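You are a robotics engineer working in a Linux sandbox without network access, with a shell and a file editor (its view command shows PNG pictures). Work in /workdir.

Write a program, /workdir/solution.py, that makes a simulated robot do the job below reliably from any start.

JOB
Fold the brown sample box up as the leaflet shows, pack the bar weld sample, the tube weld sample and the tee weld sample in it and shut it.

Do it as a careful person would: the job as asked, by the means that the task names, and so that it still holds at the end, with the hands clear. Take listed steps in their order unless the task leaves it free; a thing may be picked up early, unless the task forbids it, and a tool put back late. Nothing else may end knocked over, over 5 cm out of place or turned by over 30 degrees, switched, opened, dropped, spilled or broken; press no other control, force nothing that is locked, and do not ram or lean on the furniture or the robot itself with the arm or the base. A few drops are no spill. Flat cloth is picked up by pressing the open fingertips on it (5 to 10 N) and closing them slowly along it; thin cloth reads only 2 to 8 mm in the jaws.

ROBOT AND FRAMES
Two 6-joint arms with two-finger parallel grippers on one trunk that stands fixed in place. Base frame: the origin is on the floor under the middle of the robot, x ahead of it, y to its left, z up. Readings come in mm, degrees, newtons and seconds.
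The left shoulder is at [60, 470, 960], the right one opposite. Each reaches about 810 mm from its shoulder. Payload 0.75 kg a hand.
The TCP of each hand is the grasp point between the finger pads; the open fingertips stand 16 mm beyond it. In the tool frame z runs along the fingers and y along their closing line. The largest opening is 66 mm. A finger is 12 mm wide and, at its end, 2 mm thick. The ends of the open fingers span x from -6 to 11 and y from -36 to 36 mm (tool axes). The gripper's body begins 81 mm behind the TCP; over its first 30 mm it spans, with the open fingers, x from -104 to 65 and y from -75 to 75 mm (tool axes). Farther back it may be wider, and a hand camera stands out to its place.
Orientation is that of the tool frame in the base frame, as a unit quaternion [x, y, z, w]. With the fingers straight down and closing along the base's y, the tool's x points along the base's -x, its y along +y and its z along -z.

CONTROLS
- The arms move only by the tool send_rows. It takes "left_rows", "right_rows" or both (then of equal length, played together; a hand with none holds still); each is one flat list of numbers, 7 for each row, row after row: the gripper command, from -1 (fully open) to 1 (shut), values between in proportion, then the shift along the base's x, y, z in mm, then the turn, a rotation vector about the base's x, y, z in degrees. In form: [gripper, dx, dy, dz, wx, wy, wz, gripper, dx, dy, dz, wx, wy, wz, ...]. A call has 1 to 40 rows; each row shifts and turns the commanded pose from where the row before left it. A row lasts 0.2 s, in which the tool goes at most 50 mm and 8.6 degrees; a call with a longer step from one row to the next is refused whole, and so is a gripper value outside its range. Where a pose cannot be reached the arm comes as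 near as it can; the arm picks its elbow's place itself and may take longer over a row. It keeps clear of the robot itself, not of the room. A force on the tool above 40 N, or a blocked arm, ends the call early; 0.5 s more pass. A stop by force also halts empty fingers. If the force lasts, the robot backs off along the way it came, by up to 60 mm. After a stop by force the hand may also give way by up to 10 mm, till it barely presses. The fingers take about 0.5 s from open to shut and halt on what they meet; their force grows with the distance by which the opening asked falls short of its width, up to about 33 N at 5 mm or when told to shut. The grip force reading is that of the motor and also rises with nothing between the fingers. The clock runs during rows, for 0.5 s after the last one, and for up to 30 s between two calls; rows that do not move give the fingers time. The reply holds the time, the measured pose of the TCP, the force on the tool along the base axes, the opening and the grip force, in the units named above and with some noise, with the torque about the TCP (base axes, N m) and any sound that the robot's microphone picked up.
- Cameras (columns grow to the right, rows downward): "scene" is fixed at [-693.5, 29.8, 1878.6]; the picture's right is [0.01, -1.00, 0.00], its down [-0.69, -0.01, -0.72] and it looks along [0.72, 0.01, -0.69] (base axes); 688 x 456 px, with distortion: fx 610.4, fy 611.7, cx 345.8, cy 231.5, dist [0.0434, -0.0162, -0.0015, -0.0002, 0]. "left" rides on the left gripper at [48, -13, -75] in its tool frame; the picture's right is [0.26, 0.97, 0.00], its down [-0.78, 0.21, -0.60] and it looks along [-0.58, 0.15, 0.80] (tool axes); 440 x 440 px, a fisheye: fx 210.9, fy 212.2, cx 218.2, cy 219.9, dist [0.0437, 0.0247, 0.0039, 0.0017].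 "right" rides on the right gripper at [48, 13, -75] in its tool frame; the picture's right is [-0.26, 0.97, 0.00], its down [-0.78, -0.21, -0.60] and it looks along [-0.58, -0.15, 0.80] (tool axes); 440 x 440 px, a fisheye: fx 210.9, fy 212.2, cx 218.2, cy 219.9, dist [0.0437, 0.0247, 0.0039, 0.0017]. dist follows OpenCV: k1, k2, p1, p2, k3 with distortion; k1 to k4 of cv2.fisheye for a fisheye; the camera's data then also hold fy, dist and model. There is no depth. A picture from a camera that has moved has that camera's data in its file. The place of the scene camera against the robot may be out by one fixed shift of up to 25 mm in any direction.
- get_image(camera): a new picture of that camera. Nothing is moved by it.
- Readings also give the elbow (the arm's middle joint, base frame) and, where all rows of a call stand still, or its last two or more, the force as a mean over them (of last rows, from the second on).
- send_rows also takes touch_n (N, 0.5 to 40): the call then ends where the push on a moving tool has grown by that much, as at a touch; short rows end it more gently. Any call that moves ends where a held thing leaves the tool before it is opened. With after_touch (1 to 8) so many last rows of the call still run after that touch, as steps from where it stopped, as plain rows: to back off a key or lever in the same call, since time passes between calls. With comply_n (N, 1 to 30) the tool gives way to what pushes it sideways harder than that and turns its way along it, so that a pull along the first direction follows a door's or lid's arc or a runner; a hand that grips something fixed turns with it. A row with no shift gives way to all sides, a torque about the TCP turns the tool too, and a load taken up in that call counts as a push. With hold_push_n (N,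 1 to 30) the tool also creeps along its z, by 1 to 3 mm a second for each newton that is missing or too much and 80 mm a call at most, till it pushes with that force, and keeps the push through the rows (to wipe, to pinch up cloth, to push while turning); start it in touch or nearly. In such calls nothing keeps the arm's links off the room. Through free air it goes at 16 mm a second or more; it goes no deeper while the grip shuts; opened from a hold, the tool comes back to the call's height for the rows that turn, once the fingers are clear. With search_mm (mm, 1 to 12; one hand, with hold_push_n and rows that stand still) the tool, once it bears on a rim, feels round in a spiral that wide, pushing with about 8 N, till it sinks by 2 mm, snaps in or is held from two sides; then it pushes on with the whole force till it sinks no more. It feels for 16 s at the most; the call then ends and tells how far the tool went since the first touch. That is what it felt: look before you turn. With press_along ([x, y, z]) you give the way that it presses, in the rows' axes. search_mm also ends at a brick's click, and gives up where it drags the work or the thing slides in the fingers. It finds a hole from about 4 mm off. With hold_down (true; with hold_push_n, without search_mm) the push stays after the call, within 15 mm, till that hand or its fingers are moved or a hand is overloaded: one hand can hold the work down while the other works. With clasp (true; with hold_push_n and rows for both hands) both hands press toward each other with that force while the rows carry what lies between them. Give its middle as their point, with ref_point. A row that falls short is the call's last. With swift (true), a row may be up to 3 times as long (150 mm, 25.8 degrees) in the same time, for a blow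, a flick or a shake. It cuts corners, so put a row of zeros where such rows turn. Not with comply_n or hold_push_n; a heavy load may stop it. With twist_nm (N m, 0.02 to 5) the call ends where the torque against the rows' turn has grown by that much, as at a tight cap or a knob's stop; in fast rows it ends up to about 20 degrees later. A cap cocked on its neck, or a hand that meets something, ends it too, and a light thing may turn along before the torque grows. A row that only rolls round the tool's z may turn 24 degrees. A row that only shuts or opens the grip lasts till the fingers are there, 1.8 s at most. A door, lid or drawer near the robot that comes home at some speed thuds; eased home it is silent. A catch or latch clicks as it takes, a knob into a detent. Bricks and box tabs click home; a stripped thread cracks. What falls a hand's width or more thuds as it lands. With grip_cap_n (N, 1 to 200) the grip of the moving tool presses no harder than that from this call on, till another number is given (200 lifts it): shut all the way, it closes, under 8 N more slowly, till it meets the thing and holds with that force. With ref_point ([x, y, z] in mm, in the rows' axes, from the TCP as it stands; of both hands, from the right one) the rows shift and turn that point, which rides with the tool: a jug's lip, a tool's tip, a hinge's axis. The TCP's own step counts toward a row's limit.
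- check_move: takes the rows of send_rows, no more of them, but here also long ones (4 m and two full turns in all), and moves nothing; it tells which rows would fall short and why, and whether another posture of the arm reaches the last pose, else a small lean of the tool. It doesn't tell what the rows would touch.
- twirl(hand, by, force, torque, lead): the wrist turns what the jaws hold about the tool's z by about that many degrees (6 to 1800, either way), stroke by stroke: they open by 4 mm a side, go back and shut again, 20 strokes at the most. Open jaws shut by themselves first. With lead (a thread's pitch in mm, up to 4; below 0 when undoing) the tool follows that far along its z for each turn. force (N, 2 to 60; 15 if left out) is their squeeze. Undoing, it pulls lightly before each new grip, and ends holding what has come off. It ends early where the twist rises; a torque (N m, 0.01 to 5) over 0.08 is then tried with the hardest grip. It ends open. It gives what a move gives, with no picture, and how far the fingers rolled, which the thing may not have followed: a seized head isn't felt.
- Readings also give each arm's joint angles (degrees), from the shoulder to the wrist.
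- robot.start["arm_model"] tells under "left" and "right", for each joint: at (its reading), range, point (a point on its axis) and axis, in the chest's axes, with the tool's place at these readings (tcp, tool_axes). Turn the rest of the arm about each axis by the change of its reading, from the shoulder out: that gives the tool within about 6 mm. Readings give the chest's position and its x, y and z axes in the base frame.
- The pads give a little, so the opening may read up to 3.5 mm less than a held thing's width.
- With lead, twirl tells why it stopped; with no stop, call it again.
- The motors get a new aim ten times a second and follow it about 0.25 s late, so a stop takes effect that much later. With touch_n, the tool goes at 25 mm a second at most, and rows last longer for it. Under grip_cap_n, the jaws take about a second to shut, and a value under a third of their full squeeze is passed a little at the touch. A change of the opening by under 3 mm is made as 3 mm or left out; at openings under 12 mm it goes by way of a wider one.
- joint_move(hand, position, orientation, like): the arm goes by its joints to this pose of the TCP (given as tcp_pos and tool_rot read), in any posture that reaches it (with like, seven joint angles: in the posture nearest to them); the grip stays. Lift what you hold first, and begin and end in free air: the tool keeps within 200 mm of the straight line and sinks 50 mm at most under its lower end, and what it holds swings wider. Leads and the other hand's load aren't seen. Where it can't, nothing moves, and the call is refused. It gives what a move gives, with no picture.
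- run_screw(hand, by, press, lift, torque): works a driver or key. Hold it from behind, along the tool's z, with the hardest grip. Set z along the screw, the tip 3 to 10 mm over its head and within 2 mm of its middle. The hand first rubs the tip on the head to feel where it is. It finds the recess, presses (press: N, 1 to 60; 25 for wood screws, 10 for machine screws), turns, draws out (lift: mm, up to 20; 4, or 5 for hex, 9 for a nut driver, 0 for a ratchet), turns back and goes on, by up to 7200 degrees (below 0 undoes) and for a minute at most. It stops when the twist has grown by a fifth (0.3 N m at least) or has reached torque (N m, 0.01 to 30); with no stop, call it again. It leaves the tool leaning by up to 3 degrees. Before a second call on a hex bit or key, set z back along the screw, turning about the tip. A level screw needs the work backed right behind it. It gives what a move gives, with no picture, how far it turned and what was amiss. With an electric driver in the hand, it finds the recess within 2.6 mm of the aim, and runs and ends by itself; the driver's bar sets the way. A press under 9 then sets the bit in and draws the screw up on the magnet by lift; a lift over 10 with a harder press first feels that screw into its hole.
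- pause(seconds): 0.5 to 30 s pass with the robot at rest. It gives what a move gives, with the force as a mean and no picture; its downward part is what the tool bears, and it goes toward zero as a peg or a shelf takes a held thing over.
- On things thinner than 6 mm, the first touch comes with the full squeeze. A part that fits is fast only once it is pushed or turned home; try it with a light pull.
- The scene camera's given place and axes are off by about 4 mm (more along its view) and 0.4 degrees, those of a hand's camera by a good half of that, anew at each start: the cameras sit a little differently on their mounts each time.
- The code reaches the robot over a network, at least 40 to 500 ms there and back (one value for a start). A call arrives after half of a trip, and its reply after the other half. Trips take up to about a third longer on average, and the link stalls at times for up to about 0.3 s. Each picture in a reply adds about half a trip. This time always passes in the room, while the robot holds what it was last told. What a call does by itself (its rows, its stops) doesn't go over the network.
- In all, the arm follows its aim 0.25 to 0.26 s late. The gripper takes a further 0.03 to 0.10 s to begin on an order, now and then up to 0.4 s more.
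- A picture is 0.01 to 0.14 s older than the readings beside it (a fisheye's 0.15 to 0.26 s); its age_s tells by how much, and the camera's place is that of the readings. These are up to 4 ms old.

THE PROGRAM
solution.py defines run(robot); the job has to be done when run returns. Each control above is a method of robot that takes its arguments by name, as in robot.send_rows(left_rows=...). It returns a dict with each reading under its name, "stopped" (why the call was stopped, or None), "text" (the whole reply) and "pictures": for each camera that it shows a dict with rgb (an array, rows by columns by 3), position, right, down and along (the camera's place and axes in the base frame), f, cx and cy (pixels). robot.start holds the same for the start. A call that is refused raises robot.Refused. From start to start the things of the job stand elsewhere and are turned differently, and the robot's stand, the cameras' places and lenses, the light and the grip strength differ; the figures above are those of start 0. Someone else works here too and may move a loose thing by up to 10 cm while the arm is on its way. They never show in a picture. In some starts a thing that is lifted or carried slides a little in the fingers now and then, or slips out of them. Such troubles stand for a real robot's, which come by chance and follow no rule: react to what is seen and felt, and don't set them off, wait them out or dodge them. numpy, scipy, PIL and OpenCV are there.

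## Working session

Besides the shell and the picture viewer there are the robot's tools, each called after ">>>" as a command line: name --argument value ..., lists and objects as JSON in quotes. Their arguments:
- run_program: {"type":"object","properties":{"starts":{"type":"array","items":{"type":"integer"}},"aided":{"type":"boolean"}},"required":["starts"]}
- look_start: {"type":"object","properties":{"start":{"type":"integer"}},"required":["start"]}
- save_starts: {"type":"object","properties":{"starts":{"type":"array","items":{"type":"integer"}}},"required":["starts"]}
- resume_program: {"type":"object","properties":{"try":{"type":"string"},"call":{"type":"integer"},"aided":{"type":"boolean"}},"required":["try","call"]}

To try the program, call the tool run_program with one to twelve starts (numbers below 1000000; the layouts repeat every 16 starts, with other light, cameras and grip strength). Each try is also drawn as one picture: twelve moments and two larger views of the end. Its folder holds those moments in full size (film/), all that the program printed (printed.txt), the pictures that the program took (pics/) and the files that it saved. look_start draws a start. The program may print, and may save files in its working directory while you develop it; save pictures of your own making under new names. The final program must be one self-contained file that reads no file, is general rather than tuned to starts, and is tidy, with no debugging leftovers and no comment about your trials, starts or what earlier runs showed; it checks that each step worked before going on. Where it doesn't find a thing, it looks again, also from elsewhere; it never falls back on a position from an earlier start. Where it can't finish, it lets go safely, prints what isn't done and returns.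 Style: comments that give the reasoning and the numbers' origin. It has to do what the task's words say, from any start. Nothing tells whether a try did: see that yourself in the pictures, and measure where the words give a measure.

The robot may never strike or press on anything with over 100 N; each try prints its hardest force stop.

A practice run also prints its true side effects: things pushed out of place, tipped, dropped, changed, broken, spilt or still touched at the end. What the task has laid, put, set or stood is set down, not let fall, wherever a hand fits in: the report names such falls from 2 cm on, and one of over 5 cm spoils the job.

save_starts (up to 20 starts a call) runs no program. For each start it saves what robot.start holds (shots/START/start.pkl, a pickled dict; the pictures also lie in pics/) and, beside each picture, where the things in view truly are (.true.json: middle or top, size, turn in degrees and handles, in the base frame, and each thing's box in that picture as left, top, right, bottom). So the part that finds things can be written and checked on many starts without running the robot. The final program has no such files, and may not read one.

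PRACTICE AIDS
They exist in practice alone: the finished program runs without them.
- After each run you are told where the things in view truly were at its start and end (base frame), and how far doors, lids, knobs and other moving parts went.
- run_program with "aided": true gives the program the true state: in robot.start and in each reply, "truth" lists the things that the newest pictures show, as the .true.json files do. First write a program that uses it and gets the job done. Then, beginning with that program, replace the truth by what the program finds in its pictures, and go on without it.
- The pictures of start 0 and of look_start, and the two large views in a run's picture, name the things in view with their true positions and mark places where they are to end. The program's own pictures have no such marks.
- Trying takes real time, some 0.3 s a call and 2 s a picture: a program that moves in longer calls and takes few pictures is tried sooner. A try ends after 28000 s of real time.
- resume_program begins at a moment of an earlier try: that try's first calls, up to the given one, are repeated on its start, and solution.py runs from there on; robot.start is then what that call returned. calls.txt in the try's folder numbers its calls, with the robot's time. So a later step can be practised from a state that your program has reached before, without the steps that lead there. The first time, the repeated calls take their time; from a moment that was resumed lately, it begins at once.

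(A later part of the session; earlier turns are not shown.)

```bash
cd /workdir; for s in 7 2; do ./o 061_start$s trace | grep -B7 -A3 "not in the jaws" | grep -v "^#  hands" | cut -c1-170; echo; done; ./o 061_start3 trace | grep -B5 -A3 "passed its limit" | cut -c1-190 | head -12; ./o 061_start10 trace | grep -B6 -A2 "passed its limit at 49" | cut -c1-190| head -12
```

```text
470 inspect:1305 pic78 
471 travel:2027 r e1,-2,-2 F-4,-7,4 g54.0 
472 fetch:1901 r e1,-4,-2 F-6,-6,4 g54.0 bar=581,-248,748,28
473 trim:344 r e1,1,-1 F-4,-8,2 g54.0 
474 trim:344 r e0,2,-1 F6,7,-6 g54.0 
475 fetch:1904 r e-1,3,0 F-4,-6,5 g54.0 
476 fetch:1905 r e-0,5,0 F-3,-4,5 g0.0 
# ! 476 To pack the three weld samples: the sample is not in the jaws; looking again.
477 withdraw:2050 r e-1,5,0 F-5,-7,4 g18.1 
478 withdraw:2051 r e-3,3,-0 F-0,-0,-5 g18.1 
479 travel:2027 r e-3,0,-1 F-6,-11,0 g65.9 
--
502 trim:344 r e1,-2,-2 F12,7,-6 g54.0 
503 trim:344 r e-1,-0,-2 F5,3,-6 g54.0 
504 fetch:1904 r e-0,2,-1 F-7,-5,4 g54.0 
505 fetch:1905 r e0,3,-2 F0,-2,4 g35.1 tee=559,-343,750,-92
506 fetch:1910 r e-0,3,-4 F2,2,0 g0.0 stopped in row 4 (right hand): the held thing left the tool; the commanded pose  tee=559,-345,750,-89
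507 fetch:1910 l e-3,1,-1 F-1,1,-6 g65.9 
508 fetch:1910 r e3,5,13 F10,6,-3 g0.0 
# ! 508 To pack the three weld samples: the sample is not in the jaws; looking again.
509 withdraw:2050 r e3,5,14 F12,7,-3 g18.1 
510 withdraw:2051 r e4,7,9 F-0,1,-5 g18.1 
511 regain_command:245 

488 inspect:1305 pic81 
489 travel:2027 r e-3,-0,-0 F-7,-6,3 g54.1 bar=611,-250,748,0
490 fetch:1901 r e-1,-1,-3 F-8,-7,4 g54.1 bar=656,-242,748,2
491 trim:344 r e1,1,-2 F-2,0,-6 g54.1 
492 trim:344 r e2,1,3 F9,10,-5 g54.1 
493 fetch:1904 r e1,-1,2 F-8,-7,5 g54.1 
494 fetch:1905 r e2,-0,3 F-9,-8,4 g0.0 
# ! 494 To pack the three weld samples: the sample is not in the jaws; looking again.
495 withdraw:2050 r e4,0,4 F-1,0,2 g17.9 
496 withdraw:2051 r e2,0,-3 F1,-0,-6 g17.9 
497 travel:2027 r e2,-2,-1 F2,9,-2 g66.0 

67 confirm:2120 pic20 
#  confirm @321,294,46 e-5,5,0 rs=29(-0)
68 come:1232 l e-1,-1,-1 F-1,-1,3 g64.0 
69 trim:344 l e-0,1,-1 F-1,-1,-1 g64.0 
70 drag:1290 l e-0,2,-0 F-1,4,20 g63.7 
71 drag:1294 l e53,27,0 F-1,-8,-0 g65.7 stopped in row 11 (left hand): the force on the tool passed its limit at 40 N (t @=320,177,42
# ! 71 To fold up the right side: stopped in row 11 (left hand): the force on the tool passed its limit at 40 N (the readings are from after the stop); the commanded pose is now the measured
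72 withdraw:2050 l e-0,-0,0 F-0,-1,-2 g65.7 @=321,177,42
73 withdraw:2051 l e-0,-3,5 F-0,1,-6 g65.7 
74 regain_command:245 
# [466] 875s flap#2
#  hands [('l', '0,282,0', 1)] 17
467 travel:2027 l e-1,2,-2 F3,-0,3 g25.5 
468 confirm:2120 pic79 
#  confirm @487,141,30 e-2,2,-0 flap=22(-0)
469 come:1232 l e-5,4,0 F-9,14,28 g25.5 
470 trim:344 l e-5,4,0 F0,3,6 g25.5 stopped in row 2 (left hand): the force on the tool passed its limit at 49 N (th 
# ! 470 To fold up the flap: stopped in row 2 (left hand): the force on the tool passed its limit at 49 N (the readings are from after the stop); the commanded pose is now the measured one; 
471 withdraw:2050 l e0,-7,4 F-9,7,19 g42.6 
472 withdraw:2051 l e4,-2,4 F-2,-1,-6 g43.3 
```

```bash
cd /workdir; for s in 5 2; do ./o 061_start$s trace | grep -B5 -A1 "out of reach" | cut -c1-260; done; cat src/1_geometry.py | sed -n '/^SHOULDER\|^# ---.*kinem\|^TIP/,$p' | head -90
```

```text
#  confirm @471,389,-24 e-4,-1,-0 rs=0(-1)
79 come:1232 l e0,-0,-0 F2,1,3 g60.1 
80 pinch:1409 l e-1,-0,-0 F9,2,20 g60.4 
81 pinch:1413 l e-5,-1,-0 F-10,-2,24 g52.8 @=472,389,-24
82 roll:1420 l e-8,-1,-2 F12,1,16 g49.5 rs=23 @=464,392,-24
83 roll:1420 l e-4,-0,-9 F-2,-1,7 g35.3 left hand out of reach, approached as far as the arm can: row 4 (row 4: the arm can't take that pose from this posture; short by 6.0 mm and 2.0 degrees) rs=11
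# ! 83 To fold up the right side: the left arm fell short; looking again.
--
92 trim:344 l e-2,-1,-3 F-15,-4,4 g60.1 
93 trim:344 l e-0,-1,-2 F7,1,-7 g60.1 
94 pinch:1409 l e-0,-0,-0 F-6,-2,18 g60.1 
95 pinch:1413 l e-5,0,-0 F-7,-3,26 g51.8 @=455,396,-25
96 roll:1420 l e-7,-1,-2 F13,2,15 g44.2 rs=32 @=445,402,-26
97 roll:1420 l e-1,-1,-4 F-1,-2,13 g44.2 left hand out of reach, approached as far as the arm can: row 4 (row 4: the arm can't take that pose from this posture; short by 5.0 mm and 2.0 degrees) rs=49
# ! 97 To fold up the right side: the left arm fell short; looking again.
371 trim:344 l e-2,0,-3 F-15,-3,3 g52.0 
372 trim:344 l e0,-0,0 F-4,-0,-4 g52.0 
373 pinch:1409 l e-0,-0,-1 F-2,1,18 g52.2 
374 pinch:1413 l e-3,-0,-0 F-6,-2,25 g49.0 
375 roll:1420 l e-8,-1,-2 F12,2,17 g44.9 rw=26 @=386,214,-27
376 roll:1420 l e-5,-0,-9 F-3,-3,14 g28.5 left hand out of reach, approached as far as the arm can: row 4 (row 4: the arm can't take that pose from this posture; short by 3.0 mm and 2.0 degrees) rw=11 @=388,214,-28
# ! 376 To fold up the right wing: the left arm fell short; looking again.
SHOULDER = {"left": vec(60, 470, 960), "right": vec(60, -470, 960)}
UPPER_ARM, FOREARM, HAND, KINK = 305.85, 300.0, 200.0, 11.23
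TIP = vec(2, 0, 16)  # middle of the fingertips in the tool frame

# The joints' ranges less 5 degrees for their offsets.  Elbow and pitch also
# stay away from straight, where rows fall short or the forearm whips round.
JOINT_LOW = vec(-170, -60, 41, -168, 14, -168)
JOINT_HIGH = vec(170, 66, 160, 168, 120, 168)
MM_PER_DEGREE = vec(5, 4, 1.7, 2, 3, 2)  # shift of the work that uses a degree up


def forward(side, q):
    """Tip, tool axes, and each joint's axis and place for joint angles q."""
    heading = turn(Z, q[0])
    shoulder = SHOULDER[side]
    elbow = shoulder + UPPER_ARM * heading @ vec(sin(q[1] + KINK), 0, cos(q[1] + KINK))
    forearm = heading @ turn(Y, q[1] + q[2])
    wrist = elbow + FOREARM * forearm[:, 2]
    rolled = forearm @ turn(Z, q[3])
    tool = rolled @ turn(Y, q[4]) @ turn(Z, q[5])
    axes = np.array([Z, heading[:, 1], heading[:, 1], forearm[:, 2], rolled[:, 1], tool[:, 2]])
    places = np.array([shoulder, shoulder, elbow, wrist, wrist, wrist])
    return wrist + tool @ (TIP + HAND * Z), tool, axes, places


def inverse(side, tip, tool):
    """Joint angles, elbow up, for a tip pose or a stack of them."""
    wrist = tip - tool @ (TIP + HAND * Z) - SHOULDER[side]
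    out, up, far = norm(wrist[..., :2]), wrist[..., 2], norm(wrist)
    inner = (UPPER_ARM ** 2 + far ** 2 - FOREARM ** 2) / (2 * UPPER_ARM * far)
    upper = atan2(out, up) - np.degrees(np.arccos(np.clip(inner, -1, 1)))
    fore = atan2(out - UPPER_ARM * sin(upper), up - UPPER_ARM * cos(upper))
    heading = atan2(wrist[..., 1], wrist[..., 0])
    local = np.swapaxes(turn(Z, heading) @ turn(Y, fore), -1, -2) @ tool
    return np.stack([heading, upper - KINK, fore - upper + KINK,
                     atan2(local[..., 1, 2], local[..., 0, 2]),
                     np.degrees(np.arccos(np.clip(local[..., 2, 2], -1, 1))),
                     atan2(local[..., 2, 1], -local[..., 2, 0])], -1)


def nearest_joints(side, tip, tool):
    return np.clip(inverse(side, tip, tool), JOINT_LOW - 3, JOINT_HIGH + 3)


def joint_margin(q):
    """Roughly how many mm the work may shift before a joint runs out."""
    return (np.minimum(q - JOINT_LOW, JOINT_HIGH - q) * MM_PER_DEGREE).min(-1)
```

```bash
cd /workdir && ls && wc -l src/* && cat src/8_job.py
```

```text
__pycache__
all.sh
an1.py
an2.py
an3.py
an4.py
build.sh
cfg.txt
dev.py
dv.py
e1.py
ed.py
exp.py
fake.py
fk.py
hc.py
hue.py
jm.py
kin.py
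lib.py
maps
maps.py
mo.py
o
old
ops.py
out.txt
pics
plan_view.py
pv.py
runs
s
sb.py
sheet.py
shots
sol.py
solution.py
src
st.py
start0
stub.py
sv.py
sv2.py
tv.py
tv2.py
tv3.py
v
   148 src/1_geometry.py
   198 src/2_arm.py
   147 src/3_box.py
   347 src/4_vision.py
   205 src/5_bench.py
   183 src/6_planner.py
   781 src/7_steps.py
   343 src/8_job.py
  2352 total

# ------------------------------------------------------------------ the job

DOWN = tool_axes(-Z, Y)
OTHER = dict(zip(SIDES, SIDES[::-1]))
HIGH = 1060          # fingertips at this height pass over the leaflet's stand
LOOK_DISTANCE = 320  # from here a hand's camera takes in the whole blank


def overhead(side, x, y, lean=0, spin=0):
    """A pose high over the bench, given for the left hand and mirrored for the right."""
    tip = vec(x, y if side == "left" else -y, HIGH)
    out = unit((tip - SHOULDER[side]) * (1, 1, 0))
    return Pose(tip, turn(np.cross(out, Z), lean) @ DOWN @ turn(Z, spin))


# Between them these views, from both hands, cover the bench as far as the arms reach.
SURVEY = ((330, 80, 0), (450, 120, 20), (440, 330, 25), (330, 400, 0))


class Job:
    """Runs the steps in their order, and does the looking and travelling for them."""

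    def __init__(self, robot):
        self.link, self.tracker, self.bench = Link(robot), Tracker(), None
        self.arms = {side: Arm(self.link, side) for side in SIDES}
        self.mounts = {}
        for side, arm in self.arms.items():
            (tcp, tool), (eye, axes) = arm.reading(), camera_pose(robot.start["pictures"][side])
            self.mounts[side] = (eye - tcp) @ tool - TIP, tool.T @ axes
        self.busy = "left"  # the hand that last worked at the box
        self.caution = 0    # mm of margin asked for on top, after a move has fallen short
        self.alarms = 0     # close views that did not fit, since an action last went through
        self.searches = self.slides = 0
        self.viewpoints = {side: [] for side in SIDES}  # joint angles of the latest looks
        self.stages = [  # within a stage the order is free
            [Fold(self, f"{side} side") for side in SIDES],
            [TurnEar(self, side, end) for end in ("back", "front") for side in SIDES],
            # The inner wall must stand about upright for the jaws to span it and the front wall.
            # Only in the middle do the fingers pass between the ears.
            [Fold(self, "inner wall", goal=79, peak=145, width=46.5, spots=[0])],
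            [RaiseFront(self)], [Latch(self)],
            # The wings must stand steep enough to pass inside the sides.  The flap is left
            # to spring outward, for its rubbing on the inner wall is what keeps the lid shut.
            [*(Fold(self, f"{side} wing", goal=81, peak=146) for side in SIDES), Fold(self, "flap", goal=52, peak=114)],
            [BendBack(self)], [Pack(self)], [Shut(self)]]
        self.steps = list(itertools.chain(*self.stages))  # those still to do

    # Moving

    def hand_room(self, arm, tips, tools, load=0):
        """Clearance of a hand, in each of some poses, from everything known; load is a held thing's radius."""
        balls, radii = np.concatenate([hand_balls(tips, tools, OPEN), tips[:, None]], 1), np.r_[HAND_RADII, load]
        other = self.arms[OTHER[arm.side]].aimed()
        apart = norm(balls[:, :, None] - hand_balls(other.tip, other.tool, other.gap)) - HAND_RADII
        room = (apart.min(2) - radii).min(1) - HAND_GAP
        if self.bench:
            above = (balls[..., 2] - radii).min(1) - self.tracker.height()
            room = np.min([room, above, self.bench.room(balls, radii),
                           cloud_room(balls, radii, self.tracker.shape().cloud())], 0)
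        return room

    def travel(self, arm, pose, rest=0, load=0):
        """Go to a pose by the joints: directly if that is clear, else over the top."""
        arm.regain_command()
        arm.bias, arm.push = np.zeros(6), NO_FORCE

        def raised(end, height):
            tip = np.maximum(end.tip, (-np.inf, -np.inf, self.tracker.height() + height))
            return nearest_joints(arm.side, tip, end.tool)

        def clearance(route):
            marks = [forward(arm.side, a + (b - a) * t) for a, b in zip([arm.aim] + route, route)
                     for t in steps(abs(b - a).max() / 6)]
            tips, tools = (np.array([mark[k] for mark in marks]) for k in (0, 1))
            return min(self.hand_room(arm, tips, tools, load).min(), 20)

        goal = raised(pose, 0)
        routes = [[goal]] + [[raised(arm.aimed(), height), raised(pose, height), goal]
                             for height in (90, 140, 220, HIGH - BENCH_HEIGHT)]
        route = max(enumerate(routes), key=lambda item: clearance(item[1]) - 2 * item[0])[1]
        arm.gap, start = pose.gap, arm.aim
        try:
            arm.send(arm.sweep(route), rest, cap=FULL_GRIP)
        except Setback:
            arm.send(arm.sweep([(arm.aim + start) / 2]))  # back the way it came, out of the tight spot
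            raise

    def park(self, arm):
        pose = overhead(arm.side, 300, 520)
        if norm(arm.aimed().tip - pose.tip) > 10:
            self.travel(arm, pose)

    def make_room(self, *sides):
        self.busy = sides[0]
        if len(sides) == 1:
            self.park(self.arms[OTHER[sides[0]]])

    def withdraw(self):
        """Let go and back off from wherever the hands are, the one on top first."""
        for arm in sorted(self.arms.values(), key=lambda arm: -arm.aimed().tip[2]):
            pose = arm.aimed()
            if pose.tip[2] < self.tracker.height() + 200:
                arm.gap, arm.push = min(OPEN, arm.opening() + 18), NO_FORCE
                route = [nearest_joints(arm.side, backed(pose, 30).tip + up * Z, pose.tool) for up in (5, 80)]
                try:
                    arm.send([arm.order(arm.aim)], rest=2, cap=FULL_GRIP)
                    arm.send(arm.sweep(route))
                except Setback as setback:
                    print(f"While backing off: {setback}.")

    # Looking

    def picture(self, arm):
        picture = self.link.robot.get_image(camera=arm.side)["pictures"][arm.side]
        return self.tracker.corrected(View(arm.side, picture, self.mounts[arm.side], arm.opening()))

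    def adopt_offsets(self):
        for side, arm in self.arms.items():
            arm.offsets = self.tracker.mean[ERRORS[side]][:6].copy()

    def view_of(self, arm, unlike=()):
        """A picture that takes in most of the box from above, unlike those from some joint angles."""
        cloud, wobble, mount = self.tracker.shape().cloud(), self.tracker.wobble(), self.mounts[arm.side]
        doubt = (wobble ** 2).sum(1)
        out = unit((cloud.mean(0) - SHOULDER[arm.side]) * (1, 1, 0))
        tilt, bearing, spin, ahead, drawn = np.array([
            (*slant, spin, ahead, drawn) for spin in range(0, 360, 30) for ahead in (0, 60) for drawn in (0, 0.5)
            for slant in ((0, 0), (15, 0), (30, 0), (25, 70), (25, -70), (45, 0), (45, 35), (45, -35))], float).T
        focus = cloud.mean(0) + np.outer(drawn, doubt @ cloud / doubt.sum() - cloud.mean(0))
        tools = turn(Z, bearing) @ turn(np.cross(out, Z), tilt) @ DOWN @ turn(Z, spin)
        tips = focus - tools @ (LOOK_DISTANCE * Z + mount[0]) + tools[..., 0] * ahead[:, None]
        q = inverse(arm.side, tips, tools)
        # A crease in doubt is measured only where its panel would move across the line of sight.
        seen = in_sight(cloud, tips, tools, mount, OPEN)
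        telling = norm(np.cross(unit(cloud - (tips + tools @ mount[0])[:, None]), wobble))
        merit = 600 * seen.mean(1) + 300 * (seen * telling) @ np.sqrt(doubt) / (doubt.sum() + 20)
        if len(unlike):
            merit += norm((q[:, None] - np.array(unlike)) * (3, 3, 2, 1.5, 2, 0.7)).min(1) - tilt
        else:
            merit -= abs(q - arm.aim).max(1) / 2 + 4 * tilt
        merit += 50 * np.minimum(0, np.minimum(joint_margin(q) - 5, self.hand_room(arm, tips, tools) - 25))
        self.travel(arm, Pose(tips[merit.argmax()], tools[merit.argmax()]), rest=2)
        return self.picture(arm)

    def glance(self, arm, unlike, reaches, anywhere=False):
        """Take a view and update the tracker from it; return it if that has worked."""
        try:
            view = self.view_of(arm, unlike)
        except Setback as setback:
            print(f"On the way to a viewpoint: {setback}.")
            return None
        if not (any(self.tracker.observe(view, reach) for reach in reaches) or anywhere and self.tracker.relocate(view)):
            return None
        self.adopt_offsets()
        self.bench.spot_samples(view)
        return view

    def look(self, afresh=False):
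        """Find the box again and measure its creases; look from elsewhere till that works."""
        self.tracker.may_have_moved()
        arm = self.arms[self.busy]
        tried = self.viewpoints[arm.side] = self.viewpoints[arm.side][-2:] * afresh
        for attempt in range(6):
            if attempt == 3:  # perhaps other creases have changed than were meant to
                self.tracker.outcomes = [{}]
                self.tracker.doubt([name for name, angle in self.tracker.angles().items() if angle > 10])
            view = self.glance(arm, tried, (55, 150), anywhere=attempt > 0)
            tried.append(arm.aim)
            if view:
                return view
            self.park(self.arms[OTHER[arm.side]])
        raise GiveUp("the box is not to be recognised")

    def confirm(self, arm):
        """From close by, put the box's place right; someone may even have moved it."""
        if not self.tracker.confirm(self.picture(arm)):
            self.alarms += 1
            if self.alarms <= 2:  # after two fresh looks at the box, it is the close view that misleads
                raise Setback("the box is not where it was seen")
        self.adopt_offsets()

    def overviews(self, spin=0):
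        for arm in self.arms.values():
            self.make_room(arm.side)
            for spot in SURVEY:
                self.travel(arm, overhead(arm.side, *spot, spin), rest=2)
                yield self.picture(arm)

    def survey(self):
        """Find the blank, calibrate both arms on it, and map the bench."""
        for arm in self.arms.values():
            arm.regain_command()
            pose = arm.aimed()
            arm.send(arm.sweep([nearest_joints(arm.side, np.maximum(pose.tip, (-np.inf, -np.inf, HIGH)), pose.tool)]))
        for _ in range(3):
            views, self.tracker = list(self.overviews()), Tracker()
            if self.tracker.find_blank(views):
                break
        else:
            raise GiveUp("the flat box was not found")
        self.adopt_offsets()
        self.bench = Bench(self.tracker, views)
        for arm in self.arms[self.busy], self.arms[OTHER[self.busy]]:
            self.make_room(arm.side)
            taken = [view.joints for view in views if view.side == arm.side]
            for _ in range(4):
                views.append(self.glance(arm, taken, (30,)) or self.look())
                taken.append(arm.aim)
        self.bench = Bench(self.tracker, views)
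        if len(self.bench.samples) < Pack.COUNT:
            self.search(Pack.COUNT)
        self.choose_first_side()

    def search(self, count):
        """Look the bench over till so many samples are known, the fingers each time hiding another part."""
        self.searches += 1
        for view in self.overviews(spin=(0, 60, -60)[self.searches % 3]):
            self.bench.spot_samples(view)
            if len(self.bench.samples) >= count:
                break

    def samples_in_tray(self):
        """The x, in the box frame, of each sample that shows in the tray."""
        self.make_room(self.busy)
        view, (x, y, yaw) = self.look(), self.tracker.place()
        grid = bench_grid(2, self.tracker.height() + CARD, 130, vec(x, y), vec(x, y))
        inside = (abs((grid - (x, y, 0)) @ turn(Z, yaw))[..., :2] < (FLOOR_X, FLOOR_Y)).all(-1)
        return [(blob.centre - (x, y)) @ (cos(yaw), sin(yaw)) for blob in grey_blobs(view, grid, inside)]

    # Running the steps

    def margins(self, need):
        return ease(need, self.bench, self.tracker.place()[None])[:, 0] if need else np.zeros(0)

    def plan_move(self, need):
        """The grip and path of the first move toward a place that suits a need, and that place."""
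        planner = Planner(self.bench, *box_grips(self.tracker.angles()))
        later = [other for step in self.steps if not step.done() for other in step.needs()]
        goal = planner.target([need] + later, self.caution + 3)
        if goal is None:
            raise OutOfReach()
        return *planner.first_leg(goal), planner.places[goal]

    def clear_the_way(self, need):
        """Slide aside the sample that most keeps the box from a place that suits a need."""
        if not self.bench.samples or self.slides >= 10:
            raise OutOfReach()

        def prospect(absent):
            with self.bench.without(absent):
                planner = Planner(self.bench, *box_grips(self.tracker.angles()))
                places = planner.places[planner.hops < 99]
                return min(ease(need, self.bench, places).max() - self.caution, 15), len(places)

        (margin, _), sample = max(((prospect([sample]), sample) for sample in self.bench.samples), key=lambda p: p[0])
        with self.bench.without([sample] if margin >= 3 else self.bench.samples):
            places = np.array([self.tracker.place()])
            if self.margins(need).max() < self.caution:
                _, path, goal = self.plan_move(need)
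                places = np.r_[places, path, [goal]]
            option = need[ease(need, self.bench, places[-1:]).argmax()]
        height = self.tracker.height()
        swept = [placed(Shape(self.tracker.angles()).fine_cloud()[::4], places, height).reshape(-1, 3)]
        swept += [placed(way.balls - np.outer(way.radii, Z), places[-1:], height)[0] for way in option
                  if isinstance(way, Way)]
        self.slides += 1
        slide_sample(self, sample, np.concatenate(swept))

    def arrange(self, need, park=True):
        """Slide the box, if need be, to where an option can be done; return that option's hands."""
        if not need:
            raise OutOfReach()
        for _ in range(8):
            margins = self.margins(need)
            if margins.max() >= self.caution:
                # Options are listed by preference; an equally safe earlier one wins.
                option = need[np.minimum(margins, self.caution + 15).argmax()]
                if park:
                    self.make_room(*(way.side for way in option))
                return [Hand(self, way) for way in option]
            try:
                grip, path, _ = self.plan_move(need)
            except OutOfReach:
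                self.clear_the_way(need)
                continue
            self.make_room(grip.side)
            (carry if box_grips(self.tracker.angles())[1] else drag)(Hand(self, grip), path)
            self.look()
        raise Setback("the box does not go where it is moved")

    def attempt(self, step):
        """One try at a step, ending with a look at how it went."""
        if step.tries == step.patience:
            raise GiveUp(f"it did not work in {step.tries} tries")
        step.tries += 1
        try:
            step.act()
            self.alarms = 0
            self.look()
        except OutOfReach:
            # Let the others of its stage go first, and make do with a little less margin.
            stage = next(stage for stage in self.stages if step in stage)
            left = sum(other in stage for other in self.steps)
            step.tries, self.caution = step.tries - 1, self.caution - 6 / left
            if self.caution < -16:
                raise GiveUp("the box cannot be brought within reach") from None
            self.steps.insert(left - 1, self.steps.pop(0))
        except Setback as setback:
            print(f"To {step.title}: {setback}; looking again.")
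            self.caution = max(self.caution, 0) + 12 * ("short" in str(setback))
            self.withdraw()
            self.tracker.doubt(step.creases)
            self.look(afresh=True)

    def choose_first_side(self):
        """The flat blank can be slid but not turned, so begin with a side that is easy as it lies."""
        planner = Planner(self.bench, *box_grips(self.tracker.angles()))
        places = planner.places[planner.hops < 99]
        self.steps[:2] = sorted(self.steps[:2], key=lambda side: -min(20, ease(side.bending, self.bench, places).max()))

    def run(self):
        try:
            self.survey()
            while self.steps:
                if self.steps[0].done():
                    self.steps.pop(0).close()
                    self.caution = 0
                else:
                    self.attempt(self.steps[0])
            print("The box is folded, packed and shut.")
        except (Setback, GiveUp) as trouble:
            print(f"Stopped: {trouble}. Not done: {'; '.join(step.title for step in self.steps)}.")
            self.withdraw()
        for arm in self.arms.values():
            try:
                self.park(arm)
            except Setback as setback:
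                print(f"The {arm.side} hand is not parked: {setback}.")


def run(robot):
    Job(robot).run()
```

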